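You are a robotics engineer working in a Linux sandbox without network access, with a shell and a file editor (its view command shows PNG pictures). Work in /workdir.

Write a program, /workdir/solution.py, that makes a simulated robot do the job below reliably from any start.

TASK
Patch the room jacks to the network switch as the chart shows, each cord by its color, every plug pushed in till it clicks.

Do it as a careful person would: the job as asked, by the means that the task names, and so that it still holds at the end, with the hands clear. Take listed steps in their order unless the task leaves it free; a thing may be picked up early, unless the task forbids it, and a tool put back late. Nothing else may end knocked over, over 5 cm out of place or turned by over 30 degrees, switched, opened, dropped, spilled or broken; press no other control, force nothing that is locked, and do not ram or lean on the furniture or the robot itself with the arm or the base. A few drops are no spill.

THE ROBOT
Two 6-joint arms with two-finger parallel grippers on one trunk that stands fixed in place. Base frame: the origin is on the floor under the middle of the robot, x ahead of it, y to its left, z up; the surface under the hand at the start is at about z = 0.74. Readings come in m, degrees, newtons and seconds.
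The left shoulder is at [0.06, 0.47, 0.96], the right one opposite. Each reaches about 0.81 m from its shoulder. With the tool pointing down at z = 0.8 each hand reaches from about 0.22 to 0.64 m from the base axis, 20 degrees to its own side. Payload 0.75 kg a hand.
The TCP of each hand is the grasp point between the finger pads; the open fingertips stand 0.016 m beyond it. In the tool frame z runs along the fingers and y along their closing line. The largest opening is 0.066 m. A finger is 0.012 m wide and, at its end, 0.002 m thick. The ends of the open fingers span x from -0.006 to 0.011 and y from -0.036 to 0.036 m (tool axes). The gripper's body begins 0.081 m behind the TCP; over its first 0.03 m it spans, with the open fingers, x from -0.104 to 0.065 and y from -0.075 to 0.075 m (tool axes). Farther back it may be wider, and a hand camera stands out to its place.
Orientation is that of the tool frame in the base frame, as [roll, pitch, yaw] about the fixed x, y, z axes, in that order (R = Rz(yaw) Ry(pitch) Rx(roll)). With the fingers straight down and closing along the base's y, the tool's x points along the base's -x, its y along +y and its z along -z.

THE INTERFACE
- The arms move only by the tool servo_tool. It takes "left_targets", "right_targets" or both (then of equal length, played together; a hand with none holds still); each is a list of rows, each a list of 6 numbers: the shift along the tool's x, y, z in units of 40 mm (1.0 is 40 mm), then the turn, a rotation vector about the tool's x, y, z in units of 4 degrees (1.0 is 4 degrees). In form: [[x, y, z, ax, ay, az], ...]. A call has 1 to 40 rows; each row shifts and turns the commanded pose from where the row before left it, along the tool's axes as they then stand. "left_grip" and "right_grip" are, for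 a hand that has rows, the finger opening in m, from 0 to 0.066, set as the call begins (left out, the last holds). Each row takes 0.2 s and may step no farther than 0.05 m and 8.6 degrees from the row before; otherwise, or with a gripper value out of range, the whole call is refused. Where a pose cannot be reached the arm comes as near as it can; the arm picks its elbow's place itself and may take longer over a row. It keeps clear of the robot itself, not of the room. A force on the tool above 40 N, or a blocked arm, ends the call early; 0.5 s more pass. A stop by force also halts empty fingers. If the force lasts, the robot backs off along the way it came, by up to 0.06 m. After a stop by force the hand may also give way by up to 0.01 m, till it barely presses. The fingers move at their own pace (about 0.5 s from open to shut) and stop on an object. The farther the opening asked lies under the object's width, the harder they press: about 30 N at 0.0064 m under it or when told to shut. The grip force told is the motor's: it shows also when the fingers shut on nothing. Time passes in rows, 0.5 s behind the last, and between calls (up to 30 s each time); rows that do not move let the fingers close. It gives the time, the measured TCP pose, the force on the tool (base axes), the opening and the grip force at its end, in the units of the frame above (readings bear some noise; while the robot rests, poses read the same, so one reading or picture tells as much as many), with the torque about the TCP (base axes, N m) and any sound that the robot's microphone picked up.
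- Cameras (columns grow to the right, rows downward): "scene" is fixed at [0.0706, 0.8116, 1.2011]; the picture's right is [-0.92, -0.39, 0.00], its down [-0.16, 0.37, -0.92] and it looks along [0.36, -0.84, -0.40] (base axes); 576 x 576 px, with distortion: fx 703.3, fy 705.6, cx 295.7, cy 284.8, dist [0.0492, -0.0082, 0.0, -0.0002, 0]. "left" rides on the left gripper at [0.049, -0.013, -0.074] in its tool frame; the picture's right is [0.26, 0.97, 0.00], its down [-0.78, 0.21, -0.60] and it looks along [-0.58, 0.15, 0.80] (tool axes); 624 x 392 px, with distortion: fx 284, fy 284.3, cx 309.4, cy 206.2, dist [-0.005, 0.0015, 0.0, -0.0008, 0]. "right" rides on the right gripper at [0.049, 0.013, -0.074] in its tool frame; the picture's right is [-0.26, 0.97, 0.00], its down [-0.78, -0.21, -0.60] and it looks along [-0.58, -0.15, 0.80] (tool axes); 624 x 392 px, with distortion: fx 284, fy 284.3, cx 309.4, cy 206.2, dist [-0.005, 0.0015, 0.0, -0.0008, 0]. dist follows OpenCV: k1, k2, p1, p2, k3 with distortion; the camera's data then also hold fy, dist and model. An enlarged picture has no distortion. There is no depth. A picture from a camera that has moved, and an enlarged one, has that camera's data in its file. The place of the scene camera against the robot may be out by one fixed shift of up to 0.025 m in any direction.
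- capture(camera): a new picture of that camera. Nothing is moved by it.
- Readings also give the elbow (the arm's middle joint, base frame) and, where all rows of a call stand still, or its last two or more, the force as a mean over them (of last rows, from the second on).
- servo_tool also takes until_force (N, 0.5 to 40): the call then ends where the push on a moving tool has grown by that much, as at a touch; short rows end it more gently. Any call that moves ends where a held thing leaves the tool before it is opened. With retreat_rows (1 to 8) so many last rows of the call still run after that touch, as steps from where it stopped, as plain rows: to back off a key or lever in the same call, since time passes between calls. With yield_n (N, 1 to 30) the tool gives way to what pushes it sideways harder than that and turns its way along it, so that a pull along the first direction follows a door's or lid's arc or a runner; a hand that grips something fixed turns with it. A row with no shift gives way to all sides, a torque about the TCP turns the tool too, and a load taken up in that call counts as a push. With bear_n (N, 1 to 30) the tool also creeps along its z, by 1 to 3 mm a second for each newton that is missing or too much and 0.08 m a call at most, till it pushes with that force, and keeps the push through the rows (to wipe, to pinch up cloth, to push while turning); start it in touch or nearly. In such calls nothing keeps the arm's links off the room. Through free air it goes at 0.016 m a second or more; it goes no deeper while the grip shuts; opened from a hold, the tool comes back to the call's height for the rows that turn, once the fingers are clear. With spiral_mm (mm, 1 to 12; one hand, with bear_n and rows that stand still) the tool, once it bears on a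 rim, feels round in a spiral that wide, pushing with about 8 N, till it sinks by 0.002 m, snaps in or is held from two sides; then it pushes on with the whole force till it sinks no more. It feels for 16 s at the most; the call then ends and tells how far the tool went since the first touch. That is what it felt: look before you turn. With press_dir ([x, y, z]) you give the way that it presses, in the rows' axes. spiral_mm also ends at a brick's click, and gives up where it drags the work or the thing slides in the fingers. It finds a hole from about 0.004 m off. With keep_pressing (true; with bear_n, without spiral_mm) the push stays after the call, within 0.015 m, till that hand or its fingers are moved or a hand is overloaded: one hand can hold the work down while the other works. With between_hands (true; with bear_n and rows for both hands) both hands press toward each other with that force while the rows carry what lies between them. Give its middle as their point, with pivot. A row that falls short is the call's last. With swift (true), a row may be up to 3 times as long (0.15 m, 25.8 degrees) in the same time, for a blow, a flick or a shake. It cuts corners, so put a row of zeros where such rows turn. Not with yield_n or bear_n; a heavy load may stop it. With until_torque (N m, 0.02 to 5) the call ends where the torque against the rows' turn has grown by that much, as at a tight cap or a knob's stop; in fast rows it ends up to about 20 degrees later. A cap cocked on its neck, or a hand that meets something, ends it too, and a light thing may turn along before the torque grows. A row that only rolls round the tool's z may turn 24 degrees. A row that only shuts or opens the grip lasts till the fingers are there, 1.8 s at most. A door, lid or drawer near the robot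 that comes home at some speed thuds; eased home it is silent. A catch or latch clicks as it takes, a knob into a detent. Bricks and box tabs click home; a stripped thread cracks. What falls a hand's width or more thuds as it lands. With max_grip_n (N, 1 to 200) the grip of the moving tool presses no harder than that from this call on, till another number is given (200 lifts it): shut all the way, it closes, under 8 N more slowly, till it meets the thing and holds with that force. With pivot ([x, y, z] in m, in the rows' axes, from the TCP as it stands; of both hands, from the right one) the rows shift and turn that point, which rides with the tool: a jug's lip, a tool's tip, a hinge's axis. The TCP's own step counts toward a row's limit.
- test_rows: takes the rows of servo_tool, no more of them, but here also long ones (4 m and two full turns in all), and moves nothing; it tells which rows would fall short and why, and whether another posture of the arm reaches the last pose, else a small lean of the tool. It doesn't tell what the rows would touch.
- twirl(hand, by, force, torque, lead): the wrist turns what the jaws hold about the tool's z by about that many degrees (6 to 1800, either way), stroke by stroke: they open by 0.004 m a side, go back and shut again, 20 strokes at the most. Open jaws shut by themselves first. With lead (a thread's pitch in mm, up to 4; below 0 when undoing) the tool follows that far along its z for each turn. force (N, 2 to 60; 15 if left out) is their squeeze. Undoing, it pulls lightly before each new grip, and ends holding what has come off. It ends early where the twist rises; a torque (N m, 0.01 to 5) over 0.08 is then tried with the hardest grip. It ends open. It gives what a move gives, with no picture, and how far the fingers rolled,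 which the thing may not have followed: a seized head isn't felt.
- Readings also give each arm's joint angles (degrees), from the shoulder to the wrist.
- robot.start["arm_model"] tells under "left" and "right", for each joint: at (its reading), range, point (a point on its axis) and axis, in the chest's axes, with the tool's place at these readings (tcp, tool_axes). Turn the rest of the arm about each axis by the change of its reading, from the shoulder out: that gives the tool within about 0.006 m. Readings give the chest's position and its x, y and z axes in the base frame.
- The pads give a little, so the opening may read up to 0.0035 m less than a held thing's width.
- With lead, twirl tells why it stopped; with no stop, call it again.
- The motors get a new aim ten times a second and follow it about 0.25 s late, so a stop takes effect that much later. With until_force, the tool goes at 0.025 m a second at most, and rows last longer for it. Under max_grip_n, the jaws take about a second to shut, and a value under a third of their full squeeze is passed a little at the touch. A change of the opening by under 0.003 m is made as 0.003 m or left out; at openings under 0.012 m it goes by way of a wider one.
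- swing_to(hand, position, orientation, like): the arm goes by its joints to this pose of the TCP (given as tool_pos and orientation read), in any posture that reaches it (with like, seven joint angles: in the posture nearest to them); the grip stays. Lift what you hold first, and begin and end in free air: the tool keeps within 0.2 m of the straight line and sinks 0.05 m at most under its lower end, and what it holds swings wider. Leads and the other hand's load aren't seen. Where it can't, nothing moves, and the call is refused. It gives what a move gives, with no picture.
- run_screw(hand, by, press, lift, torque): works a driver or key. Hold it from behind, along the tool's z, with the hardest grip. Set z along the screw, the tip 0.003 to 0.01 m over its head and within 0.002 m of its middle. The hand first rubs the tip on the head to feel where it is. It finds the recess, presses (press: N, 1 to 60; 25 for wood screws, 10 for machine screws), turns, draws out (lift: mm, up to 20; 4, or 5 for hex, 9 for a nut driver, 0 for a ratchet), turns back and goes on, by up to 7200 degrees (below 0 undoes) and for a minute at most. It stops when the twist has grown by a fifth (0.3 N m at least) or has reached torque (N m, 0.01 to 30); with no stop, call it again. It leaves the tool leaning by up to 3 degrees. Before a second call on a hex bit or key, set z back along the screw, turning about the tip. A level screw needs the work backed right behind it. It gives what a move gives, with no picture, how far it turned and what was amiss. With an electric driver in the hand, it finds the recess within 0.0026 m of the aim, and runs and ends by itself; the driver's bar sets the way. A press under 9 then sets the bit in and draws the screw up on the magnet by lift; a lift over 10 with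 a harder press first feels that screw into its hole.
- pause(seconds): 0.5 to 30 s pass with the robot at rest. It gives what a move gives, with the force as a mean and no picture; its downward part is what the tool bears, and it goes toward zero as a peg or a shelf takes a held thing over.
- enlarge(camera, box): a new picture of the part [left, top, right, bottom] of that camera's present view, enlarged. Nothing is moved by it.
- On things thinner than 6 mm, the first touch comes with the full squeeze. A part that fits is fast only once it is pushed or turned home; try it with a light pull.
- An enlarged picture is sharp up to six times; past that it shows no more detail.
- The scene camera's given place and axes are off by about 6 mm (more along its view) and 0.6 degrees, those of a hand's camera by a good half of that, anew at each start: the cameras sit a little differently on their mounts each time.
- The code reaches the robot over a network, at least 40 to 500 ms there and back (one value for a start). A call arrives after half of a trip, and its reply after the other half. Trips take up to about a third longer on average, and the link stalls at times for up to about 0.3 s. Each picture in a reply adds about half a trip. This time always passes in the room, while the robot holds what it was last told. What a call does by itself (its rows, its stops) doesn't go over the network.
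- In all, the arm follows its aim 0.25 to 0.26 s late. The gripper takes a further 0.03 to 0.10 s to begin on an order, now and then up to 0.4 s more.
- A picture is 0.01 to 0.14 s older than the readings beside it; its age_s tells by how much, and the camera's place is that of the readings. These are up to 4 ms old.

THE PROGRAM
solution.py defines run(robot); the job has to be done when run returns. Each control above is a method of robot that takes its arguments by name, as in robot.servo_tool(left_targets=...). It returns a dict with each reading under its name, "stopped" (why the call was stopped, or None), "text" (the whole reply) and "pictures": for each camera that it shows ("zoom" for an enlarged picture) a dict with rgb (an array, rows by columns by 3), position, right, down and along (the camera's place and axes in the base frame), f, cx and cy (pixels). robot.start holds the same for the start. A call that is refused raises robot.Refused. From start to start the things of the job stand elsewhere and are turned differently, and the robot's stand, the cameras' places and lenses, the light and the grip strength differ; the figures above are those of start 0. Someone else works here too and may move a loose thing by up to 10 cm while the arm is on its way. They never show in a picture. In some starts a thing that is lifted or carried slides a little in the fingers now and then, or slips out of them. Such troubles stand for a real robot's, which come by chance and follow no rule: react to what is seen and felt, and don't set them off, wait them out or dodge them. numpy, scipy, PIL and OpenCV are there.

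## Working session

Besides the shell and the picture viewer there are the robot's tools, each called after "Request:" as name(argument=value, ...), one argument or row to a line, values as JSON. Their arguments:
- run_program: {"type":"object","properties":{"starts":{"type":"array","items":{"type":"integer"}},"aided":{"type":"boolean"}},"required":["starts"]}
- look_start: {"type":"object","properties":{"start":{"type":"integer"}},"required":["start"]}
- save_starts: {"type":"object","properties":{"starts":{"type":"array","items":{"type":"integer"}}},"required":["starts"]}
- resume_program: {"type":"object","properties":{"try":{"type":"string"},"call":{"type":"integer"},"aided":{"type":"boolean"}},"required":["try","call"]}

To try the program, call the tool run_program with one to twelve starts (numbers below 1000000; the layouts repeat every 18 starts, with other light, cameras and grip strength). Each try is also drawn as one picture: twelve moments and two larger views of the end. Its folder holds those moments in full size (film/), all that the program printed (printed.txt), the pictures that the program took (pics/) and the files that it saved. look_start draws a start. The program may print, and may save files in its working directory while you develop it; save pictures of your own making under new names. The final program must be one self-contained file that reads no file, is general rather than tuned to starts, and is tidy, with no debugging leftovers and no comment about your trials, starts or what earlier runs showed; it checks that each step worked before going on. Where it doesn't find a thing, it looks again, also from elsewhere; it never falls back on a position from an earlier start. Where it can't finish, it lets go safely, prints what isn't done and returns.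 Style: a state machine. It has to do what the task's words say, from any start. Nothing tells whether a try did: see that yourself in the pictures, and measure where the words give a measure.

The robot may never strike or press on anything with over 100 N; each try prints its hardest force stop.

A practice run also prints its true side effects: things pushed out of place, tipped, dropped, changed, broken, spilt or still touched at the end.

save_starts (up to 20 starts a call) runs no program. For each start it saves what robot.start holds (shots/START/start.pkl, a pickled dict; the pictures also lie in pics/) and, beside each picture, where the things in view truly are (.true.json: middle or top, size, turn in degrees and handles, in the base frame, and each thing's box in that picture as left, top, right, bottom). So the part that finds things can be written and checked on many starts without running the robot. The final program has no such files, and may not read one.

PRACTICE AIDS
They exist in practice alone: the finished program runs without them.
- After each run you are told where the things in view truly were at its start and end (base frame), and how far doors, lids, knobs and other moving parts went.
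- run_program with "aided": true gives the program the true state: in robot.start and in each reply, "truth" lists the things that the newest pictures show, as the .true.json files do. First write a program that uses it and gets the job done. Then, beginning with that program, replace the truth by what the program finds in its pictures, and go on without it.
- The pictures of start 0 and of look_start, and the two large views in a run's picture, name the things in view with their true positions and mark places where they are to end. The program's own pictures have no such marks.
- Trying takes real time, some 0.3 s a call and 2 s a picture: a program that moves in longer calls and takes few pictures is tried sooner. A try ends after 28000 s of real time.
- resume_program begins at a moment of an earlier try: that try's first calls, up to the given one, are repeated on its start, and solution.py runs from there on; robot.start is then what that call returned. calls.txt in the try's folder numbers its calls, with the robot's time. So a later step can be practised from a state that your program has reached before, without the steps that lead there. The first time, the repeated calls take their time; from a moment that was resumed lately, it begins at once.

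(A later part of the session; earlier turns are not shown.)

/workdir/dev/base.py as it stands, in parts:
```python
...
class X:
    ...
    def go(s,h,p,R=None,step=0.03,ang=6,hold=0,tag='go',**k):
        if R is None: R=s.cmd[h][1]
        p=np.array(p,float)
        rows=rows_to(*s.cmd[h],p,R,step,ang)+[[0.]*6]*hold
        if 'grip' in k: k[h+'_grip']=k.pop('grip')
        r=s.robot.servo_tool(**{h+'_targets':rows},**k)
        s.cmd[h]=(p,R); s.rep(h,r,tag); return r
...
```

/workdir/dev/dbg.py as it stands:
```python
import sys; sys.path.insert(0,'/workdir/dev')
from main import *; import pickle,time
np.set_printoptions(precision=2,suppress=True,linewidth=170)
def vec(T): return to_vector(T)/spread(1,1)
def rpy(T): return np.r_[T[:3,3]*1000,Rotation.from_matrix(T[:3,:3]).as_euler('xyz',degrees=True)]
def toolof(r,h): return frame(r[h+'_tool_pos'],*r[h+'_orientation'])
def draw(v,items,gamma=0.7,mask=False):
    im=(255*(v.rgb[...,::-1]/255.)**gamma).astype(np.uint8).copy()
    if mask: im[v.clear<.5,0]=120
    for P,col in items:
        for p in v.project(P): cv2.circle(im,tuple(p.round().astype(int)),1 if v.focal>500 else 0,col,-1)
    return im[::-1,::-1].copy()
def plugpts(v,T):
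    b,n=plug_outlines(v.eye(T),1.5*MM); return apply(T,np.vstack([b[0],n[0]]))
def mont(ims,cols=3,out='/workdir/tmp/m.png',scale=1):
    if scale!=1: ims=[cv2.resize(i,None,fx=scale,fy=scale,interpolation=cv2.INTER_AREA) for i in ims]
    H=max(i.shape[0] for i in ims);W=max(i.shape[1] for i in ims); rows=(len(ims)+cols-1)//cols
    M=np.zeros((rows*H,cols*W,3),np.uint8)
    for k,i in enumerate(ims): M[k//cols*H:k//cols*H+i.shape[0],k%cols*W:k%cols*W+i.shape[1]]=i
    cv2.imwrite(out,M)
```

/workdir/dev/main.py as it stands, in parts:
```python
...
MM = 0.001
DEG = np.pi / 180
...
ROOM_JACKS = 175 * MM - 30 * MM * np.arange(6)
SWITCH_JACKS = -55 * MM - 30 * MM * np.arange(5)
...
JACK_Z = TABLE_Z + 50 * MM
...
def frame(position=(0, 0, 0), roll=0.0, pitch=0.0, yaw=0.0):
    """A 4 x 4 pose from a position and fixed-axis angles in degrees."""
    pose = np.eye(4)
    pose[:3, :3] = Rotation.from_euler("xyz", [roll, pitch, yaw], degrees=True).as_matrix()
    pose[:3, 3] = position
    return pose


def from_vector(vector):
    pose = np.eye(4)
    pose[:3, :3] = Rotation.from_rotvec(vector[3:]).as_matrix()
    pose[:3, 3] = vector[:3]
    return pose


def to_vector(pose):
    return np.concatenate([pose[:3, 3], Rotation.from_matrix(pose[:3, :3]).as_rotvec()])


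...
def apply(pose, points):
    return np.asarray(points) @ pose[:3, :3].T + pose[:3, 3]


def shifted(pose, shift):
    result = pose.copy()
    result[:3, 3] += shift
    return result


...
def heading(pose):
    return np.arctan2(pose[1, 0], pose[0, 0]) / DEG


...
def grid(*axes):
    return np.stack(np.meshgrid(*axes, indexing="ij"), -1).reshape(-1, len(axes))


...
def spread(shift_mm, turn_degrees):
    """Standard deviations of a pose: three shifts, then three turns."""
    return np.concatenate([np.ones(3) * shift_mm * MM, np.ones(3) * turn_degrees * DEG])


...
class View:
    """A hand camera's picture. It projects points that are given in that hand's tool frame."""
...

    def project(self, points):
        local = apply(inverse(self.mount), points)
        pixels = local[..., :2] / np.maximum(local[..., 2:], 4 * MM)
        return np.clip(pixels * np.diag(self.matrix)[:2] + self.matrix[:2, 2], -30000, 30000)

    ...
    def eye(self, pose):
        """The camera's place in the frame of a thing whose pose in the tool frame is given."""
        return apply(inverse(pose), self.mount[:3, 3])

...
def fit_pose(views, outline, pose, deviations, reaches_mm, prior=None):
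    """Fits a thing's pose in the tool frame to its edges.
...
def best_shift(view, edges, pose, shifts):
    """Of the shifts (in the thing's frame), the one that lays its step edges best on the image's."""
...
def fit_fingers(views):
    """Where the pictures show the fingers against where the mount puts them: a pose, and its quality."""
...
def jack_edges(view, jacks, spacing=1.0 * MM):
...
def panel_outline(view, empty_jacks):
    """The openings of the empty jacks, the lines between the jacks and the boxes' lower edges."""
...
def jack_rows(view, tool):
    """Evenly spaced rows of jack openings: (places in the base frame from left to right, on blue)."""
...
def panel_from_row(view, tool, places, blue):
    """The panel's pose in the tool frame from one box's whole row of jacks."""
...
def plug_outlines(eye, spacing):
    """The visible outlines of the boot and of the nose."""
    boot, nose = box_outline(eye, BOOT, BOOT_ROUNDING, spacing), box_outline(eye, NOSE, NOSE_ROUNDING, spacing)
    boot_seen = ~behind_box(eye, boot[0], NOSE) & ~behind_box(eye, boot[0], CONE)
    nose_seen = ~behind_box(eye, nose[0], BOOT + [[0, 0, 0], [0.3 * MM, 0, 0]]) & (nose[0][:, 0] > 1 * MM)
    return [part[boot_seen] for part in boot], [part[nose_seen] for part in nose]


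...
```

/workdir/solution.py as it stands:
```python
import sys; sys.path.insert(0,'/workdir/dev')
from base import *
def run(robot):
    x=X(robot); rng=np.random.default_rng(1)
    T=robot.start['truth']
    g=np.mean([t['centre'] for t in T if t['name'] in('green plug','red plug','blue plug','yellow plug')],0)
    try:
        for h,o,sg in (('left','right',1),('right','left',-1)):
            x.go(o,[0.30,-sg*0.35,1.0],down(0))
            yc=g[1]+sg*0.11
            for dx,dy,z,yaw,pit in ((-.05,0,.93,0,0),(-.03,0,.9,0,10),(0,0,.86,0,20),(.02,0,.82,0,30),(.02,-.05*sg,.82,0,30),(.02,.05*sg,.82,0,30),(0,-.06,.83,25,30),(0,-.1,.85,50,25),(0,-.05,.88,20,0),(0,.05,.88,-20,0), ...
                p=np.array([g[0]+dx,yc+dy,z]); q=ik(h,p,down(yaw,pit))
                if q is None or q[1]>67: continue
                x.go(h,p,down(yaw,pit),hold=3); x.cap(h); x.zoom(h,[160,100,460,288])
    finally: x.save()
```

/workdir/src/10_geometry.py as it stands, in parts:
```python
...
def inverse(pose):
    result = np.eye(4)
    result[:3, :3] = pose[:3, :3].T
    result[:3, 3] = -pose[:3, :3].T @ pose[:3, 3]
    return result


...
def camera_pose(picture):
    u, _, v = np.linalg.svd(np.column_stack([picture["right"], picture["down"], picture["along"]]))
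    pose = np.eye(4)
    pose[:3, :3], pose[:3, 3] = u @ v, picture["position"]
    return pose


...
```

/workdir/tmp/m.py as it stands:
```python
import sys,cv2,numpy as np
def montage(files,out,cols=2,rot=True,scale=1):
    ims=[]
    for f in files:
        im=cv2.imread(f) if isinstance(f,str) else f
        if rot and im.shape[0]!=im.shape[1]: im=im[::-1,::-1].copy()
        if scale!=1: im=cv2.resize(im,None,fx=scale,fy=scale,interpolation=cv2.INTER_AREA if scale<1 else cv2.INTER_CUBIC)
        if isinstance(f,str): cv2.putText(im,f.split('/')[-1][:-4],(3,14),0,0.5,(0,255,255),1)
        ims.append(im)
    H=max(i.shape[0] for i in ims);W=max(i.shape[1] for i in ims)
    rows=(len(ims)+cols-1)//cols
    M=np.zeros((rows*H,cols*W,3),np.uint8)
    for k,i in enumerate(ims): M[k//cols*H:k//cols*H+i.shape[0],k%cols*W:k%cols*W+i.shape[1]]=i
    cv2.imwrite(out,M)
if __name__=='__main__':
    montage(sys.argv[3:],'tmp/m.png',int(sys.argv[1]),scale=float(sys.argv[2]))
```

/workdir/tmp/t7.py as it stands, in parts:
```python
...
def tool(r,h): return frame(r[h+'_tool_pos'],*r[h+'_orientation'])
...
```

View /workdir/start0/pics/000_scene.png

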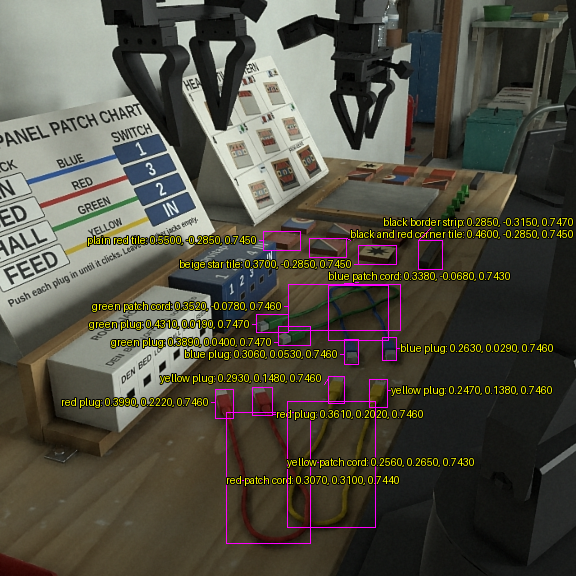

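```bash
cd /workdir && cat tmp/t7.py tmp/t8.py tmp/t10.py; python3 tmp/m.py 2 1 start0/pics/000_left.png start0/pics/000_right.png; cat runs/006_start2/calls.txt | head -20; python3 - <<'E'
import pickle
L=pickle.load(open('runs/006_start2/log.pkl','rb'))
print(L[0]['r']['text']); print(L[0]['r'].keys()); print(L[2]['truth'])
E
```

```text
import sys; sys.path.insert(0,'dev')
from main import *; import pickle,time
np.set_printoptions(precision=2,suppress=True,linewidth=160)
def vec(T): return to_vector(T)/spread(1,1)
def tool(r,h): return frame(r[h+'_tool_pos'],*r[h+'_orientation'])
for i in range(18):
    st=pickle.load(open(f'shots/{i}/start.pkl','rb')); o=[]
    for h in ('left','right'):
        p=st['pictures'][h]; M=inverse(tool(st,h))@camera_pose(p)
        v=View(p,M,st[h+'_grip_width'],(0.03,0.09)); t=time.time(); E,sh=fit_fingers([v]); o.append(f'{vec(E)} {sh:.2f}')
    print(i,*o,round(time.time()-t,2),vec(M)[:3])
import sys; sys.path.insert(0,'dev')
from dbg import *
st=pickle.load(open('shots/0/start.pkl','rb')); NOM={};MO={}
for h in ('left','right'):
    p=st['pictures'][h]; M=inverse(toolof(st,h))@camera_pose(p); NOM[h]=M
    E,sh=fit_fingers([View(p,M,st[h+'_grip_width'],(0.02,0.08))]); MO[h]=inverse(E)@M
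L=[l for l in pickle.load(open('runs/004_start0/log.pkl','rb')) if l['kind']!='move']
last={}; D=[]; ims=[]
for i in range(0,len(L)):
    l=L[i]; h=l['h']
    if l['kind']!='pic': continue
    ls=[l]+([L[i+1]] if L[i+1]['kind']=='zoom' else [])
    vs=[View(k['pic'],MO[h],l['r'][h+'_grip_width'],(0.02,0.08)) for k in ls]; T=camera_pose(l['pic'])@inverse(NOM[h])
    t=time.time()
    rows=[r for v in vs[::-1] for r in jack_rows(v,T)]
    full=[r for r in rows if len(r[0])==(5 if r[1] else 6)]
    if h not in last: P=panel_from_row(vs[-1],T,*full[0])
    else:
        P=inverse(T)@last[h]
        P=best_shift(vs[0],jack_edges(vs[0],range(11),2*MM),P,grid([-6,0,6],np.arange(-12,12.1,.75),np.arange(-12,12.1,.75))*MM)
    P,sh,n=fit_pose(vs,lambda v,p:panel_outline(v,range(11)),P,spread(15,4),(2,1.2,.6,.3))
    last[h]=T@P
    print(i,h,[(len(r[0]),int(r[1])) for r in rows],rpy(T@P),round(sh,2),n,round(time.time()-t,2))
    plugs=[]
    for col in COLOURS:
        for pl in boot_places(vs[0],frame((.466,.118,.78))@inverse(P),col,(0.33,0.1),(0.13,0.3)):
            Tt=frame((.466,.118,.78))@inverse(P)
            G,r=match_plug(vs[0],Tt,col,pl,range(0,360,10))
            if r>0.4:
                G2,s2=fit_plug(vs,col,G,spread((5,5,5),(4,4,12))); plugs.append(G2)
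                print('     ',col,round(r,2),rpy(Tt@G2@frame((-0.0117,0,0))),round(s2,2),round(rate_plug(vs[0],col,G2,np.zeros((1,3)))[0],2),round(time.time()-t,2))
    D.append((h,np.array(l['r'][h+'_joint angles']),T,P,l['r'].get(h+'_mean force')))
    if i in (0,8,16,27): ims.append(draw(vs[0],[(apply(P,np.vstack([e.points for e in panel_outline(vs[0],range(11))])),(0,0,255))]+[(plugpts(vs[0],G),(0,255,255)) for G in plugs],mask=True))
mont(ims,2); pickle.dump(D,open('tmp/D.pkl','wb'))
import sys; sys.path.insert(0,'dev')
from dbg import *; from kin import Kin
from scipy.optimize import least_squares
ALL=pickle.load(open('tmp/D.pkl','rb'))
def tw(k,q):
    p,R,ax,pt=k.fk(q); J=np.vstack([np.cross(ax,p-pt).T,ax.T])
    m=[(pt[2]*.5+pt[1]*.5,.8,1),(pt[3],.7,2),(pt[4],.3,3),(p-0.11*R[:,2],.7,5)]
    g=np.array([sum(ax[j]@np.cross(c-pt[j],[0,0,-9.8*w]) for c,w,jj in m if jj>=j) for j in range(6)])
    return J,g
for s,D in ALL.items():
    st=pickle.load(open(f'shots/{s}/start.pkl','rb')); K={h:Kin(st,h) for h in ('left','right')}
    for d in D: d['J'],d['g']=tw(K[d['h']],d['q']); d['tau']=d['J'].T@np.r_[d['F'],d['M']]
    for name in ('joint','joint+tool','joint+tool+grav','joint+tool+grav+fric'):
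        def res(x):
            W=frame((x[0],x[1],JACK_Z),yaw=x[2]); out=[]
            for d in D:
                e=x[3:27] if d['h']=='left' else x[27:51]
                dq=e[:6]+e[12:18]*d['g']*('grav' in name)+e[18:24]*np.tanh(d['tau']/[3,3,2,.3,.3,.1])*('fric' in name)
                v=d['J']@dq*DEG; Tt=d['T'].copy(); Tt[:3,3]+=v[:3]; Tt[:3,:3]=Rotation.from_rotvec(v[3:]).as_matrix()@Tt[:3,:3]
                Tt=Tt@from_vector(e[6:12]*spread(1,1)*('tool' in name)); To=W@inverse(d['P'])
                out.append(np.r_[(To[:3,3]-Tt[:3,3])*1000,Rotation.from_matrix(To[:3,:3]@Tt[:3,:3].T).as_rotvec()/DEG*3])
            return np.r_[np.ravel(out),x[3:]/np.tile([2]*6+[4,4,4,2,2,2]+[.5,.3,.3,2,2,2]+[.5]*6,2)]
        W0=rpy(D[0]['T']@D[0]['P']); r=least_squares(res,np.r_[W0[:2]/1000,W0[5],np.zeros(48)])
        f=r.fun[:6*len(D)].reshape(-1,6); print(s,name,r.x[:3]*[1000,1000,1],np.sqrt((f**2).mean(0))/[1,1,1,3,3,3])
        if name in('joint','joint+tool+grav+fric'): print(r.x[3:].reshape(2,-1)[:,:6 if name=='joint' else 24].round(1))
1 1.9 s servo_tool
2 4.4 s servo_tool
3 4.6 s capture
4 4.9 s enlarge
5 6.7 s servo_tool
6 6.8 s capture
7 7.1 s enlarge
8 8.9 s servo_tool
9 9.1 s capture
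10 9.3 s enlarge
11 11.1 s servo_tool
12 11.3 s capture
13 11.6 s enlarge
14 13.4 s servo_tool
15 13.6 s capture
16 13.8 s enlarge
17 16.0 s servo_tool
18 16.2 s capture
19 16.5 s enlarge
20 18.9 s servo_tool
t: 1.9
left_tool_pos: [0.3157, 0.1612, 1.0728]
left_orientation: [179.5, -0.4, 180.0]
left_contact_force: [-2.3, 2.5, -0.4]
left_torque: [0.08, 0.0, -0.01]
left_grip_width: 0.0659
left_grasp_force: 0.1
left_joint angles: [50.3, 8.7, 0.0, 76.6, 0.1, 95.4, 50.3]
left_elbow: [0.1261, 0.3898, 1.248]
right_tool_pos: [0.3004, -0.3482, 0.9967]
right_orientation: [-179.9, -0.5, -179.8]
right_contact_force: [9.7, 6.9, 4.8]
right_torque: [-0.23, 0.26, -0.08]
right_grip_width: 0.0659
right_grasp_force: 0.1
right_joint angles: [26.8, -15.1, 0.0, 118.3, 0.1, 77.3, 26.5]
right_elbow: [0.042, -0.4789, 1.2648]
right joints allow a turn about the tool's z of: [140.0, -200.0]
chest position: [0.0, 0.0, 0.9599]
chest axes: [[1.0, 0.0, 0.0], [0.0, 1.0, 0.0], [0.0, 0.0, 1.0]]
dict_keys(['stopped', 'text', 't', 'left_tool_pos', 'left_orientation', 'left_contact_force', 'left_torque', 'left_grip_width', 'left_grasp_force', 'left_joint angles', 'left_elbow', 'right_tool_pos', 'right_orientation', 'right_contact_force', 'right_torque', 'right_grip_width', 'right_grasp_force', 'right_joint angles', 'right_elbow', "right joints allow a turn about the tool's z of", 'chest position', 'chest axes', 'truth', 'pictures'])
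[{'name': 'blue patch cord', 'centre': [0.3, -0.211, 0.743], 'corners': [[0.31, -0.109, 0.746], [0.262, -0.116, 0.746], [0.291, -0.292, 0.742], [0.332, -0.287, 0.742]], 'top_z': 0.746}, {'name': 'blue plug', 'centre': [0.259, -0.093, 0.746], 'size': [0.014, 0.013, 0.049], 'yaw': 8.0, 'tilt': 90, 'foot_top_z': [0.74, 0.753]}, {'name': 'blue plug', 'centre': [0.307, -0.087, 0.746], 'size': [0.014, 0.013, 0.049], 'yaw': 8.0, 'tilt': 90, 'foot_top_z': [0.74, 0.753]}, {'name': 'red patch cord', 'centre': [0.408, 0.169, 0.743], 'corners': [[0.42, 0.25, 0.742], [0.38, 0.246, 0.742], [0.394, 0.068, 0.746], [0.442, 0.073, 0.746]], 'top_z': 0.746}, {'name': 'red plug', 'centre': [0.397, 0.045, 0.746], 'size': [0.014, 0.013, 0.049], 'yaw': -174.0, 'tilt': 90, 'foot_top_z': [0.74, 0.753]}, {'name': 'red plug', 'centre': [0.444, 0.05, 0.746], 'size': [0.014, 0.013, 0.049], 'yaw': -174.0, 'tilt': 90, 'foot_top_z': [0.74, 0.753]}, {'name': 'green patch cord', 'centre': [0.426, -0.221, 0.743], 'corners': [[0.416, -0.119, 0.746], [0.37, -0.134, 0.746], [0.442, -0.31, 0.742], [0.47, -0.294, 0.742]], 'top_z': 0.746}, {'name': 'green plug', 'centre': [0.363, -0.113, 0.746], 'size': [0.014, 0.013, 0.049], 'yaw': 19.0, 'tilt': 90, 'foot_top_z': [0.74, 0.753]}, {'name': 'green plug', 'centre': [0.408, -0.097, 0.746], 'size': [0.014, 0.013, 0.049], 'yaw': 19.0, 'tilt': 90, 'foot_top_z': [0.74, 0.753]}, {'name': 'yellow patch cord', 'centre': [0.282, 0.215, 0.743], 'corners': [[0.301, 0.296, 0.742], [0.263, 0.296, 0.742], [0.255, 0.116, 0.746], [0.303, 0.114, 0.746]], 'top_z': 0.746}, {'name': 'yellow plug', 'centre': [0.254, 0.093, 0.746], 'size': [0.014, 0.013, 0.049], 'yaw': 178.0, 'tilt': 90, 'foot_top_z': [0.74, 0.753]}, {'name': 'yellow plug', 'centre': [0.302, 0.091, 0.746], 'size': [0.014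, 0.013, 0.049], 'yaw': 178.0, 'tilt': 90, 'foot_top_z': [0.74, 0.753]}, {'name': 'black border strip', 'centre': [0.285, -0.415, 0.747], 'size': [0.108, 0.018, 0.014], 'yaw': -90.0, 'tilt': 0, 'foot_top_z': [0.74, 0.754]}, {'name': 'beige star tile', 'centre': [0.37, -0.385, 0.745], 'size': [0.052, 0.052, 0.011], 'yaw': -89.0, 'tilt': 0, 'foot_top_z': [0.74, 0.751]}, {'name': 'plain red tile', 'centre': [0.37, -0.47, 0.745], 'size': [0.052, 0.052, 0.011], 'yaw': -3.0, 'tilt': 0, 'foot_top_z': [0.74, 0.751]}, {'name': 'black and red corner tile', 'centre': [0.46, -0.385, 0.745], 'size': [0.052, 0.052, 0.011], 'yaw': -88.0, 'tilt': 0, 'foot_top_z': [0.74, 0.751]}]
```

View /workdir/tmp/m.png

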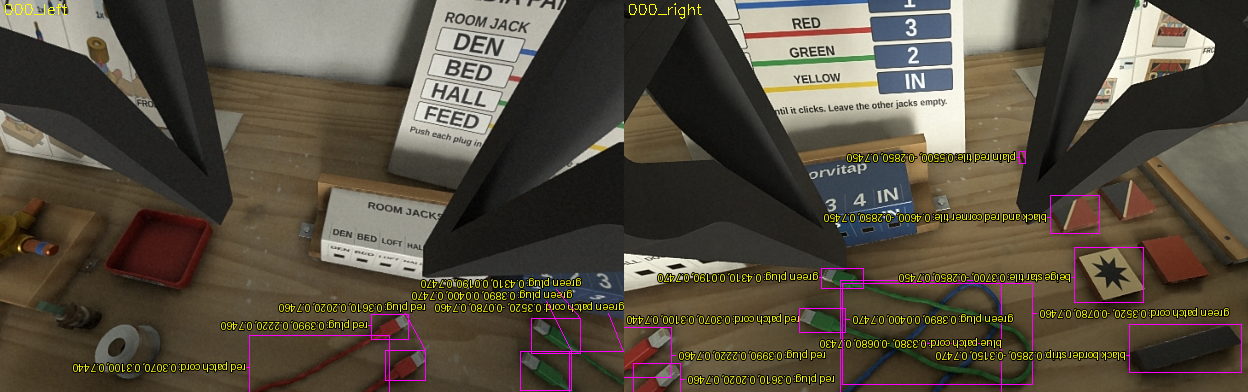

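```bash
cd /workdir && ls runs/006_start2/pics | head -5; cat runs/006_start2/pics/004_zoom.json 2>/dev/null | head -40; python3 - <<'E'
import pickle,json,glob,numpy as np
np.set_printoptions(precision=3,suppress=True,linewidth=200)
for i in range(18):
    st=pickle.load(open(f'shots/{i}/start.pkl','rb'))
    T={}
    for f in glob.glob(f'shots/{i}/pics/*.true.json'):
        d=json.load(open(f)); d=d if isinstance(d,list) else d.get('things',d)
        for t in d:
            if t['name'].endswith(' plug') and t['name'].split()[0] in('red','green','blue','yellow'): T[(t['name'],tuple(t.get('centre',t.get('middle'))))]=t
    print(i,st['chest position'],st['arm_model']['left']['joints'][1]['point'] if 'joints' in st['arm_model']['left'] else '',st['left_tool_pos'],st['right_tool_pos'],len(T),set(t['foot_top_z'][0] for t in T.values()))
print(st['arm_model']['left'])
E
```

```text
000_left.json
000_left.png
000_right.json
000_right.png
000_scene.json
{"position": [0.2438, 0.0825, 1.0101], "right": [-0.2577, 0.9662, -0.0075], "down": [0.7736, 0.211, 0.5975], "along": [0.5789, 0.1482, -0.8018], "f": 585.9, "cx": 310.2, "cy": 219.4, "age_s": 0.042}0 [0.0002, -0.0002, 0.96]  [0.3665, 0.3031, 1.08] [0.3444, -0.0816, 0.997] 8 {0.74}
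1 [-0.0001, 0.0001, 0.96]  [0.3237, 0.2659, 1.1167] [0.3506, -0.0465, 0.9971] 8 {0.74}
2 [0.0, 0.0, 0.9599]  [0.3157, 0.1613, 1.0728] [0.3715, -0.1925, 0.9983] 8 {0.74}
3 [-0.0001, -0.0, 0.96]  [0.4588, 0.3803, 1.0341] [0.2869, -0.044, 1.0677] 8 {0.74, 0.739}
4 [0.0, 0.0, 0.9596]  [0.33, 0.129, 1.0546] [0.3262, -0.1373, 0.9979] 8 {0.74}
5 [0.0001, -0.0001, 0.9598]  [0.334, 0.1192, 1.0524] [0.375, -0.1847, 0.9984] 8 {0.74}
6 [0.0002, -0.0, 0.96]  [0.3828, 0.3454, 1.0542] [0.2873, -0.0394, 1.0645] 8 {0.74, 0.739}
7 [-0.0001, 0.0, 0.9601]  [0.2846, 0.3638, 1.0452] [0.2902, 0.0061, 1.05] 8 {0.74, 0.739}
8 [0.0002, -0.0, 0.96]  [0.3356, 0.1136, 0.9988] [0.3174, -0.1563, 1.0445] 8 {0.74}
9 [0.0002, 0.0002, 0.96]  [0.4233, 0.394, 1.0895] [0.3512, -0.0412, 0.9967] 8 {0.74}
10 [-0.0001, 0.0, 0.9601]  [0.3382, 0.246, 1.0679] [0.3532, -0.0192, 0.9954] 8 {0.74}
11 [0.0001, -0.0001, 0.9599]  [0.377, 0.3178, 1.0925] [0.3528, -0.0254, 0.9962] 8 {0.74}
12 [-0.0001, 0.0, 0.9601]  [0.3445, 0.4023, 1.048] [0.2886, 0.0234, 0.9953] 8 {0.74}
13 [-0.0002, 0.0001, 0.96]  [0.3475, 0.0663, 0.9972] [0.3623, -0.2091, 1.0594] 8 {0.74}
14 [0.0002, 0.0001, 0.9601]  [0.3126, 0.1677, 1.0974] [0.324, -0.1428, 1.0536] 6 {0.74, 0.739}
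15 [0.0, -0.0001, 0.96]  [0.3176, 0.1576, 1.078] [0.2659, -0.1159, 1.088] 8 {0.74}
16 [-0.0002, 0.0001, 0.9599]  [0.3404, 0.0957, 1.0251] [0.3437, -0.2389, 1.1002] 8 {0.74}
17 [0.0, 0.0001, 0.9602]  [0.4272, 0.3694, 1.039] [0.2896, 0.0044, 1.0356] 8 {0.74}
{'at': [15.36, 4.57, 0.0, 88.4, -0.09, 87.67, 15.26], 'range': [[-175.0, 175.0], [-104.0, 70.0], [0.0, 0.0], [2.0, 178.0], [-175.0, 175.0], [-105.0, 126.0], [-175.0, 175.0]], 'point': [[0.06, 0.47, -0.048], [0.06, 0.47, 0.0], [0.06, 0.47, 0.0], [0.1403, 0.4479, 0.2943], [0.3329, 0.395, 0.2839], [0.4292, 0.3686, 0.2788], [0.4281, 0.369, 0.174]], 'axis': [[0.0, 0.0, -1.0], [0.265, 0.9643, 0.0], [0.0, 0.0, 0.0], [0.265, 0.9643, 0.0], [-0.963, 0.2646, 0.0518], [0.265, 0.9642, 0.0016], [0.0104, -0.0045, 0.9999]], 'slides': [False, False, False, False, False, False, False], 'tcp': [0.4272, 0.3695, 0.079], 'tool_axes': [[-1.0, 0.001, 0.0096], [0.001, 1.0, 0.0045], [-0.0096, 0.0045, -0.9999]]}
```

```bash
cd /workdir && cat > tmp/t12.py <<'E'
import sys; sys.path.insert(0,'dev')
from dbg import *
for i in range(18):
    st=pickle.load(open(f'shots/{i}/start.pkl','rb')); o=[]
    for h in ('left','right'):
        p=st['pictures'][h]; T=toolof(st,h); M=inverse(T)@camera_pose(p)
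        v=View(p,M,st[h+'_grip_width'])
        inner=cv2.erode(1-v.clear,np.ones((25,25),np.uint8))>0
        dark=inner&(v.bright<9)
        low=(v.clear>0); low[150:]=False
        wood=low&(v.sallow>0.1)&(v.sallow<.6)&(v.warm>0)&(v.warm<.4)
        m=v.rgb[dark].mean(0)+3
        o.append(np.r_[np.log(m[0]/m[1]),np.log(m[1]/m[2]),np.median(v.warm[wood])-np.log(m[0]/m[1]),np.median(v.sallow[wood])-np.log(m[1]/m[2]),m[1],np.median(v.bright[wood])])
    print(i,*o)
E
python3 tmp/t12.py
```

```text
0 [ 0.01  0.06  0.16  0.28 37.12  8.8 ] [ 0.02  0.11  0.15  0.28 37.94  9.34]
1 [ 0.01  0.08  0.14  0.27 30.82  7.99] [-0.02  0.03  0.15  0.28 37.95  9.07]
2 [ 0.01  0.05  0.15  0.28 45.7   9.6 ] [ 0.08  0.11  0.14  0.28 33.79  8.68]
3 [ 0.08  0.16  0.15  0.25 27.37  9.05] [ 0.04  0.15  0.12  0.24 27.51  8.59]
4 [ 0.01  0.08  0.12  0.25 21.7   7.18] [ 0.    0.05  0.14  0.28 25.11  7.53]
5 [ 0.06  0.15  0.15  0.27 23.86  7.87] [ 0.01  0.1   0.14  0.26 29.73  8.83]
6 [ 0.03  0.07  0.16  0.28 42.49  9.04] [ 0.1   0.11  0.15  0.31 26.1   7.19]
7 [ 0.01  0.07  0.16  0.31 36.01  8.04] [ 0.04  0.1   0.16  0.32 26.3   6.88]
8 [ 0.06  0.07  0.14  0.29 39.87  9.24] [ 0.03  0.06  0.15  0.28 37.48  8.91]
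9 [ 0.05  0.07  0.16  0.3  29.22  8.27] [ 0.01  0.07  0.15  0.28 40.85  9.11]
10 [ 0.04  0.1   0.16  0.3  35.41  8.14] [ 0.17  0.18  0.13  0.28 33.87  9.03]
11 [ 0.01  0.07  0.16  0.3  31.48  8.37] [ 0.02  0.1   0.13  0.25 33.01  9.85]
12 [ 0.04  0.12  0.17  0.29 37.15  8.77] [ 0.02  0.07  0.15  0.27 55.59 10.51]
13 [ 0.14  0.13  0.14  0.3  32.56  8.91] [ 0.06  0.1   0.15  0.28 29.67  8.4 ]
14 [-0.01  0.03  0.16  0.3  33.94  7.71] [-0.01  0.    0.16  0.3  29.2   7.91]
15 [ 0.03  0.12  0.14  0.3  34.5   7.84] [ 0.07  0.19  0.13  0.28 26.88  7.05]
16 [ 0.07  0.07  0.15  0.3  30.36  8.12] [ 0.05  0.1   0.14  0.27 26.68  7.9 ]
17 [ 0.04  0.06  0.16  0.29 32.14  8.73] [ 0.05  0.06  0.12  0.25 40.84  9.31]
```

```bash
cd /workdir && cat > src/30_arm.py <<'E'


# ---------------------------------------------------------------- arms

UPPER_ARM, FOREARM, HAND = np.array([0.0596, 0, 0.3]), 0.3, 0.2
JOINT_LOW = np.array([-172, -100, 16, -170, 10, -170]) * DEG
JOINT_HIGH = np.array([172, 68.5, 172, 170, 122, 170]) * DEG
JOINT_PLAY = np.array([0.15, 0.85, 0.4, 0.15, 0.2, 0.15]) * DEG
JOINT_SAG = np.array([0, -0.35, 0, 0, 0, 0]) * DEG
FINGERS_DOWN = np.diag([-1.0, 1.0, -1.0, 1.0])
WIDE_OPEN = 66 * MM


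def leaning(position, yaw=0.0, pitch=0.0):
    """A tool pose with the fingers down, leaning by the pitch toward the heading given as yaw."""
    return frame(position, 0, -pitch, yaw) @ FINGERS_DOWN


def facing(tool):
    """The heading of a tool pose, as leaning takes it."""
    return np.arctan2(-tool[0, 1], tool[1, 1]) / DEG


def turn_y(angle):
    return np.array([[np.cos(angle), 0, np.sin(angle)], [0, 1, 0], [-np.sin(angle), 0, np.cos(angle)]])


def turn_z(angle):
    return np.array([[np.cos(angle), -np.sin(angle), 0], [np.sin(angle), np.cos(angle), 0], [0, 0, 1]])


def path_between(start, goal, step, turn=6.0):
    """Poses along a straight line; the heading turns by way of straight ahead."""
    yaws = facing(start), facing(goal)
    leans = [turn_z(-yaw * DEG) @ pose[:3, :3] for yaw, pose in zip(yaws, (start, goal))]
    lean = Rotation.from_matrix(leans[0].T @ leans[1]).as_rotvec()
    shift = goal[:3, 3] - start[:3, 3]
    angle = np.hypot(yaws[1] - yaws[0], np.linalg.norm(lean) / DEG)
    count = int(max(1, np.ceil(np.linalg.norm(shift) / step), np.ceil(angle / turn)))
    poses = []
    for share in np.arange(1, count + 1) / count:
        pose = frame(start[:3, 3] + share * shift, yaw=yaws[0] + share * (yaws[1] - yaws[0]))
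        pose[:3, :3] = pose[:3, :3] @ leans[0] @ Rotation.from_rotvec(share * lean).as_matrix()
        poses.append(pose)
    return poses


class Arm:
    """An arm with its hand camera. Poses are true ones: its readings, less their known errors."""

    def __init__(self, robot, name):
        self.robot, self.name, self.side = robot, name, 1 if name == "left" else -1
        start = robot.start
        self.shoulder = np.add(start["chest position"], start["arm_model"][name]["point"][1]).round(2)
        self.errors = np.zeros(12)
        self.take(start)
        self.command = self.joints.copy()
        picture = start["pictures"][name]
        self.mount, self.cast = inverse(self.forward(self.joints)) @ camera_pose(picture), (0.0, 0.0)
        self.cast = View(picture, self.mount, self.opening).finger_cast()
        self.mount = inverse(fit_fingers([View(picture, self.mount, self.opening, self.cast)])[0]) @ self.mount

    def take(self, reply):
        self.joints = self.solve(frame(reply[self.name + "_tool_pos"], *reply[self.name + "_orientation"]))
        self.opening = reply[self.name + "_grip_width"]
        self.force = np.array(reply.get(self.name + "_mean force", reply[self.name + "_contact_force"]))
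        self.reply = reply

    def forward(self, joints):
        base = turn_z(joints[0])
        forearm = base @ turn_y(joints[1] + joints[2])
        pose = np.eye(4)
        pose[:3, :3] = forearm @ turn_z(joints[3]) @ turn_y(joints[4]) @ turn_z(joints[5])
        pose[:3, 3] = self.shoulder + base @ turn_y(joints[1]) @ UPPER_ARM + FOREARM * forearm[:, 2] + HAND * pose[:3, 2]
        return pose

    def solve(self, pose):
        """The joint angles of a pose as it is read; beyond its reach the arm is taken as stretched."""
        wrist = pose[:3, 3] - HAND * pose[:3, 2] - self.shoulder
        upper, crank = np.linalg.norm(UPPER_ARM), np.arctan2(UPPER_ARM[0], UPPER_ARM[2])
        bend = np.arccos(np.clip((wrist @ wrist - upper ** 2 - FOREARM ** 2) / (2 * upper * FOREARM), -1, 1))
        waist = np.arctan2(wrist[1], wrist[0])
        lift = np.arctan2(np.hypot(*wrist[:2]), wrist[2]) - np.arctan2(FOREARM * np.sin(bend), upper + FOREARM * np.cos(bend))
        hand = (turn_z(waist) @ turn_y(lift + bend)).T @ pose[:3, :3]
        return np.array([waist, lift - crank, bend + crank, np.arctan2(hand[1, 2], hand[0, 2]),
                         np.arccos(np.clip(hand[2, 2], -1, 1)), np.arctan2(hand[2, 1], -hand[2, 0])])

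    def pose_at(self, joints, errors):
        return self.forward(joints + errors[:6]) @ from_vector(errors[6:])

    def joints_for(self, pose):
        return self.solve(pose @ inverse(from_vector(self.errors[6:]))) - self.errors[:6]

    @property
    def pose(self):
        return self.pose_at(self.joints, self.errors)

    def margin(self, poses):
        """How far, in degrees, the joints stay within their ranges at all of the poses."""
        joints = np.array([self.joints_for(pose) for pose in poses])
        return np.minimum(joints - JOINT_LOW, JOINT_HIGH - joints).min() / DEG

    def play(self, commands, grip=None, rest=1, **options):
        """Sends the arm through these commands (joint angles), one row each."""
        poses = [self.forward(joints) for joints in [self.command, *commands]]
        rows = []
        for before, after in zip(poses, poses[1:]):
            change = to_vector(inverse(before) @ after)
            count = int(max(1, np.ceil(np.linalg.norm(change[:3]) / 0.048), np.ceil(np.linalg.norm(change[3:]) / DEG / 8.4)))
            between = [before @ from_vector(change * k / count) for k in range(count + 1)]
            rows += [(to_vector(inverse(a) @ b) / spread(40, 4)).tolist() for a, b in zip(between, between[1:])]
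        rows += [[0.0] * 6] * rest
        if grip is not None:
            options[self.name + "_grip"] = float(np.clip(grip, 0, WIDE_OPEN))
        for first in range(0, len(rows), 40):
            reply = self.robot.servo_tool(**{self.name + "_targets": rows[first:first + 40]}, **options)
            self.take(reply)
            if reply["stopped"] or "out of reach" in reply["text"]:
                self.command = self.joints + JOINT_SAG
                note("CUT", self.name, reply["stopped"], extra(reply))  #D
                return False
        self.command = np.array([self.command, *commands][-1])
        return True

    def travel(self, *goals, step=30 * MM, **options):
        """Moves along straight lines through the goals, leading each joint by the play of its friction."""
        poses = [self.pose]
        for goal in goals:
            poses += path_between(poses[-1], goal, step)
        track = np.array([self.joints] + [self.joints_for(pose) for pose in poses[1:]])
        lead, commands = self.command - self.joints - JOINT_SAG, []
        for joints, change in zip(track[1:], np.diff(track, axis=0)):
            lead = np.where(abs(change) > 0.02 * DEG, np.sign(change) * JOINT_PLAY, lead)
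            commands.append(np.clip(joints + JOINT_SAG + lead, JOINT_LOW - 5 * DEG, JOINT_HIGH + 1.4 * DEG))
        return self.play(commands, **options)

    def settle(self, goal, tolerance=0.4 * MM, tries=4):
        """Nudges the joints till the readings agree with the goal. Returns the distance that is left."""
        wanted = self.joints_for(goal)
        for _ in range(tries):
            miss = wanted - self.joints
            matters = abs(miss) * [0.5, 0.5, 0.35, 0.2, 0.2, 0.05] > 0.6 * tolerance
            if not matters.any():
                break
            lead = self.command - self.joints - JOINT_SAG
            lead = np.sign(miss) * np.maximum(np.sign(miss) * lead, 0.8 * JOINT_PLAY)
            self.play([np.where(matters, wanted + JOINT_SAG + lead, self.command)])
            note("   settle", (miss / DEG).round(2), "->", ((wanted - self.joints) / DEG).round(2), "lag", ((self.command - self.joints) / DEG).round(2), ((self.pose - goal)[:3, 3] / MM).round(1))  #D
        return np.linalg.norm((self.pose - goal)[:3, 3])

    def look(self):
        picture = self.robot.capture(camera=self.name)["pictures"][self.name]
        self.frame_size = np.array(picture["rgb"].shape[1::-1])
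        return View(picture, self.mount, self.opening, self.cast)

    def look_closely(self, view, points, least_width=104):
        """An enlarged view of the points (tool frame), which the given whole view contains."""
        pixels = view.project(points)
        low, high = np.maximum(pixels.min(0), 0), np.minimum(pixels.max(0), view.size)
        size = np.minimum(max(least_width, *(high - low) * view.size[0] / view.size) * view.size / view.size[0], view.size)
        corner = np.clip((low + high - size) / 2, 0, view.size - size)
        box = [int(round(value)) for value in (*corner, *(corner + size))]
        return View(self.robot.enlarge(camera=self.name, box=box)["pictures"]["zoom"], self.mount, self.opening, self.cast)


class Calibration:
    """Learns the panel's place and each arm's reading errors from sightings of the panel."""

    ARM_SPREAD = np.concatenate([np.full(6, 2 * DEG), spread(4, 1.5)])

    def __init__(self, arms, panel):
        self.arms = arms
        self.state = np.concatenate([panel[:2, 3], [heading(panel) * DEG], np.zeros(24)])
        self.covariance = np.diag(np.concatenate([[0.1, 0.1, 10 * DEG], self.ARM_SPREAD, self.ARM_SPREAD]) ** 2)

    @staticmethod
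    def panel_in(state):
        return frame((state[0], state[1], JACK_Z), yaw=state[2] / DEG)

    @property
    def panel(self):
        return self.panel_in(self.state)

    def learn(self, arm, seen):
        """Takes in a sighting: the panel's pose in that arm's tool frame."""
        first = 3 + 12 * self.arms.index(arm)
        own = slice(first, first + 12)

        def misfit(state):
            return to_vector(inverse(arm.pose_at(arm.joints, state[own])) @ self.panel_in(state) @ inverse(seen))

        note("   calib misfit", arm.name, (misfit(self.state) / spread(1, 1)).round(1))  #D
        self.covariance[own, own] += np.diag((0.06 * self.ARM_SPREAD) ** 2)
        state = self.state
        for _ in range(2):
            error = misfit(state)
            jacobian = np.column_stack([(misfit(state + 1e-5 * axis) - error) / 1e-5 for axis in np.eye(len(state))])
            doubt = jacobian @ self.covariance @ jacobian.T + np.diag(spread(2, 0.8) ** 2)
            gain = self.covariance @ jacobian.T @ np.linalg.inv(doubt)
            state = self.state - gain @ (error + jacobian @ (self.state - state))
        self.state, self.covariance = state, self.covariance - gain @ jacobian @ self.covariance
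        for index, each in enumerate(self.arms):
            each.errors = state[3 + 12 * index:15 + 12 * index]
E
python3 - <<'E'
s=open('/workdir/src/20_view.py').read()
s=s.replace('''    def project(self, points):
        local = apply(inverse(self.mount), points)''','''    def finger_cast(self):
        """The camera's colour cast, as the black fingers show it."""
        inner = (cv2.erode(1 - self.clear, np.ones((25, 25), np.uint8)) > 0) & (self.bright < 9)
        red, green, blue = self.rgb[inner].mean(0) + 3
        return np.log(red / green), np.log(green / blue)

    def project(self, points):
        local = apply(inverse(self.mount), points)''')
open('/workdir/src/20_view.py','w').write(s)
E
cat > dev/header.py <<'E'
import pickle as _pickle, time as _time, traceback as _tb
import numpy as _np
_np.set_printoptions(precision=2, suppress=True, linewidth=200)
_LOG = []
_STATE = {"n": 0, "file": None, "shots": 0, "t": 0}
def extra(r):
    return [l for l in r["text"].split("\n") if not l.startswith(("t:", "left_", "right_", "chest", "left joints", "right joints"))]
def note(*a):
    if _STATE["file"]: print(f"[{_STATE['n']}]", *a, file=_STATE["file"], flush=True)
def rpy(T):
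    return _np.r_[T[:3, 3] * 1000, Rotation.from_matrix(T[:3, :3]).as_euler("xyz", degrees=True)].round(1)
def snap(name, v, items=()):
    if not _STATE["file"]: return
    im = (255 * (v.rgb[..., ::-1] / 255.) ** 0.7).astype(_np.uint8).copy()
    for P, col in items:
        for p in v.project(P): cv2.circle(im, tuple(p.round().astype(int)), 1 if v.focal > 500 else 0, col, -1)
    cv2.imwrite(f"s{_STATE['n']:04d}_{name}.jpg", im[::-1, ::-1], [1, 88])
def plugpts(v, T):
    b, n = plug_outlines(v.eye(T), 1.5 * MM); return apply(T, _np.vstack([b[0], n[0]]))
def keep(name, obj):
    if _STATE["file"]: _LOG.append((_STATE["n"], "keep", name, _pickle.loads(_pickle.dumps(obj))))
class Recorder:
    def __init__(s, robot):
        s._r = robot; s.start = robot.start; s.Refused = robot.Refused; s.truth = robot.start.get("truth")
        _STATE["file"] = open("log.txt", "w"); s._store("start", {}, robot.start)
    def _store(s, name, k, r):
        q = dict(r); q["pictures"] = {c: {a: b for a, b in p.items() if a != "rgb"} for c, p in (r.get("pictures") or {}).items()}
        _LOG.append((_STATE["n"], name, k, q))
    def __getattr__(s, name):
        def call(**k):
            r = getattr(s._r, name)(**k); _STATE["n"] += 1; s._store(name, k, r)
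            if r.get("truth") is not None: s.truth = r["truth"]
            if name not in ("capture", "enlarge") and extra(r): note("  !!", extra(r))
            return r
        return call
    def close(s):
        _pickle.dump(_LOG, open("log.pkl", "wb"))
E
cat > build.sh <<'E'
#!/bin/sh
# build.sh [footer]: with a footer a logging build, without one the final program
cd /workdir; cat dev/header.py src/*.py > dev/main.py
if [ -n "$1" ]; then cat dev/main.py $1 > solution.py; else cat src/*.py | grep -v '#D$' > solution.py; fi
E
cat > dev/e1.py <<'E'

def find_panel(arms):
    arm = arms[0]
    for y in (0.15, 0.3, 0.0):
        arm.travel(leaning((0.32, y, 0.90), 0, 40), rest=2)
        view = arm.look(); tool = arm.pose
        rows = jack_rows(view, tool); note('rows', [(len(r), b) for r, b in rows]); snap('find', view)
        for places, blue in rows:
            if len(places) == len(SWITCH_JACKS if blue else ROOM_JACKS):
                seen = panel_from_row(view, tool, places, blue)
                seen, share, n = fit_pose([view], lambda v, p: panel_outline(v, range(11)), seen, spread(15, 4), (2, 1.2, .6, .3))
                note('panel', rpy(tool @ seen), share, n)
                if share > 0.6: return arm, seen
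def see_panel(arm, cal, wide=14, zoom=None):
    view = arm.look(); P = inverse(arm.pose) @ cal.panel; views = [view]
    if zoom is not None: views.append(arm.look_closely(view, apply(P, zoom)))
    P = best_shift(view, jack_edges(view, range(11), 2 * MM), P, grid([-8, 0, 8], np.arange(-wide, wide + .1, .75), np.arange(-wide, wide + .1, .75)) * MM)
    P, share, n = fit_pose(views, lambda v, p: panel_outline(v, range(11)), P, spread(15, 4), (2, 1.2, .6, .3))
    note('see', arm.name, rpy(arm.pose @ P), round(share, 2), n)
    snap('panel', views[-1], [(apply(P, np.vstack([e.points for e in panel_outline(view, range(11))])), (0, 0, 255))])
    return P, share, views
def run(robot):
    robot = Recorder(robot)
    try:
        arms = L, R = [Arm(robot, n) for n in ('left', 'right')]
        R.travel(leaning((0.28, -0.38, 1.0)))
        arm, seen = find_panel(arms)
        cal = Calibration(arms, arm.pose @ seen); cal.learn(arm, seen)
        print('panel', rpy(cal.panel))
        rng = np.random.default_rng(0)
        base = cal.panel @ leaning((-0.06, 0.115, 0.03), 0, 30)
        L.travel(base); L.settle(base)
        P, sh, _ = see_panel(L, cal); cal.learn(L, P)
        base = cal.panel @ leaning((-0.045, 0.115, 0.003), 0, 30)
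        L.travel(base); L.settle(base)
        P, sh, _ = see_panel(L, cal); cal.learn(L, P)
        box = np.array([[0, .08, -.02], [0, .15, .02]])
        for k in range(24):
            goal = shifted(base, rng.normal(size=3) * (3 if k < 12 else 1) * MM)
            L.travel(goal); note('travel miss', ((L.pose - goal)[:3, 3] / MM).round(1), 'lag', ((L.command - L.joints) / DEG).round(2))
            L.settle(goal)
            P, sh, _ = see_panel(L, cal, 3, box)
            note('VIS', rpy(inverse(P) @ inverse(leaning((0, 0, 0), 0, 30))), 'READ', rpy(inverse(cal.panel) @ L.pose @ inverse(leaning((0, 0, 0), 0, 30))), 'F', L.force)
            if k % 6 == 5:
                p0 = L.pose; L.take(robot.pause(seconds=3)); note('creep 3s', ((L.pose - p0)[:3, 3] / MM).round(1))
    finally: robot.close()
E
./build.sh dev/e1.py
```

```text
(no output)
```

Request:
run_program(
  starts=[0],
)

```text
start 0: the program ran to its end; ended at 180 s after 187 calls; force stops 0; side effects: none; picture: runs/007_start0/film.png
truly, at the start (base frame, m): blue patch cord middle [0.338, -0.068, 0.743]; blue plug middle [0.263, 0.029, 0.746], turned 21.0 degrees; blue plug middle [0.306, 0.053, 0.746], turned 24.0 degrees; red patch cord middle [0.307, 0.31, 0.744]; red plug middle [0.361, 0.202, 0.746], turned -141.0 degrees; red plug middle [0.399, 0.222, 0.746], turned -143.0 degrees; green patch cord middle [0.352, -0.078, 0.746]; green plug middle [0.389, 0.04, 0.747], turned -29.0 degrees; green plug middle [0.431, 0.019, 0.747], turned -29.0 degrees; yellow patch cord middle [0.256, 0.265, 0.743]; yellow plug middle [0.247, 0.138, 0.746], turned -176.0 degrees; yellow plug middle [0.293, 0.148, 0.746], turned -170.0 degrees; beige star tile middle [0.37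, -0.285, 0.745], turned -89.0 degrees; black and red corner tile middle [0.46, -0.285, 0.745], turned -88.0 degrees; black border strip middle [0.285, -0.315, 0.747], turned -90.0 degrees; plain red tile middle [0.55, -0.285, 0.745], turned -2.0 degrees
truly, at the end (base frame, m): blue patch cord middle [0.338, -0.068, 0.743]; blue plug middle [0.263, 0.029, 0.746], turned 21.0 degrees; blue plug middle [0.306, 0.053, 0.746], turned 24.0 degrees; red patch cord middle [0.307, 0.31, 0.744]; red plug middle [0.361, 0.202, 0.746], turned -141.0 degrees; red plug middle [0.399, 0.222, 0.746], turned -143.0 degrees; green patch cord middle [0.352, -0.078, 0.746]; green plug middle [0.389, 0.04, 0.747], turned -29.0 degrees; green plug middle [0.431, 0.019, 0.747], turned -29.0 degrees; yellow patch cord middle [0.256, 0.265, 0.743]; yellow plug middle [0.247, 0.138, 0.746], turned -176.0 degrees; yellow plug middle [0.293, 0.148, 0.746], turned -170.0 degrees; green tile spacer middle [0.295, -0.428, 0.753], turned -90.0 degrees; black border strip middle [0.285, -0.315, 0.747], turned -90.0 degrees; green tile spacer middle [0.295, -0.481, 0.753], turned -90.0 degrees; plain red tile middle [0.37, -0.37, 0.745], turned -3.0 degrees
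panel [461.  128.3 790.    0.    0.    1.5]
```

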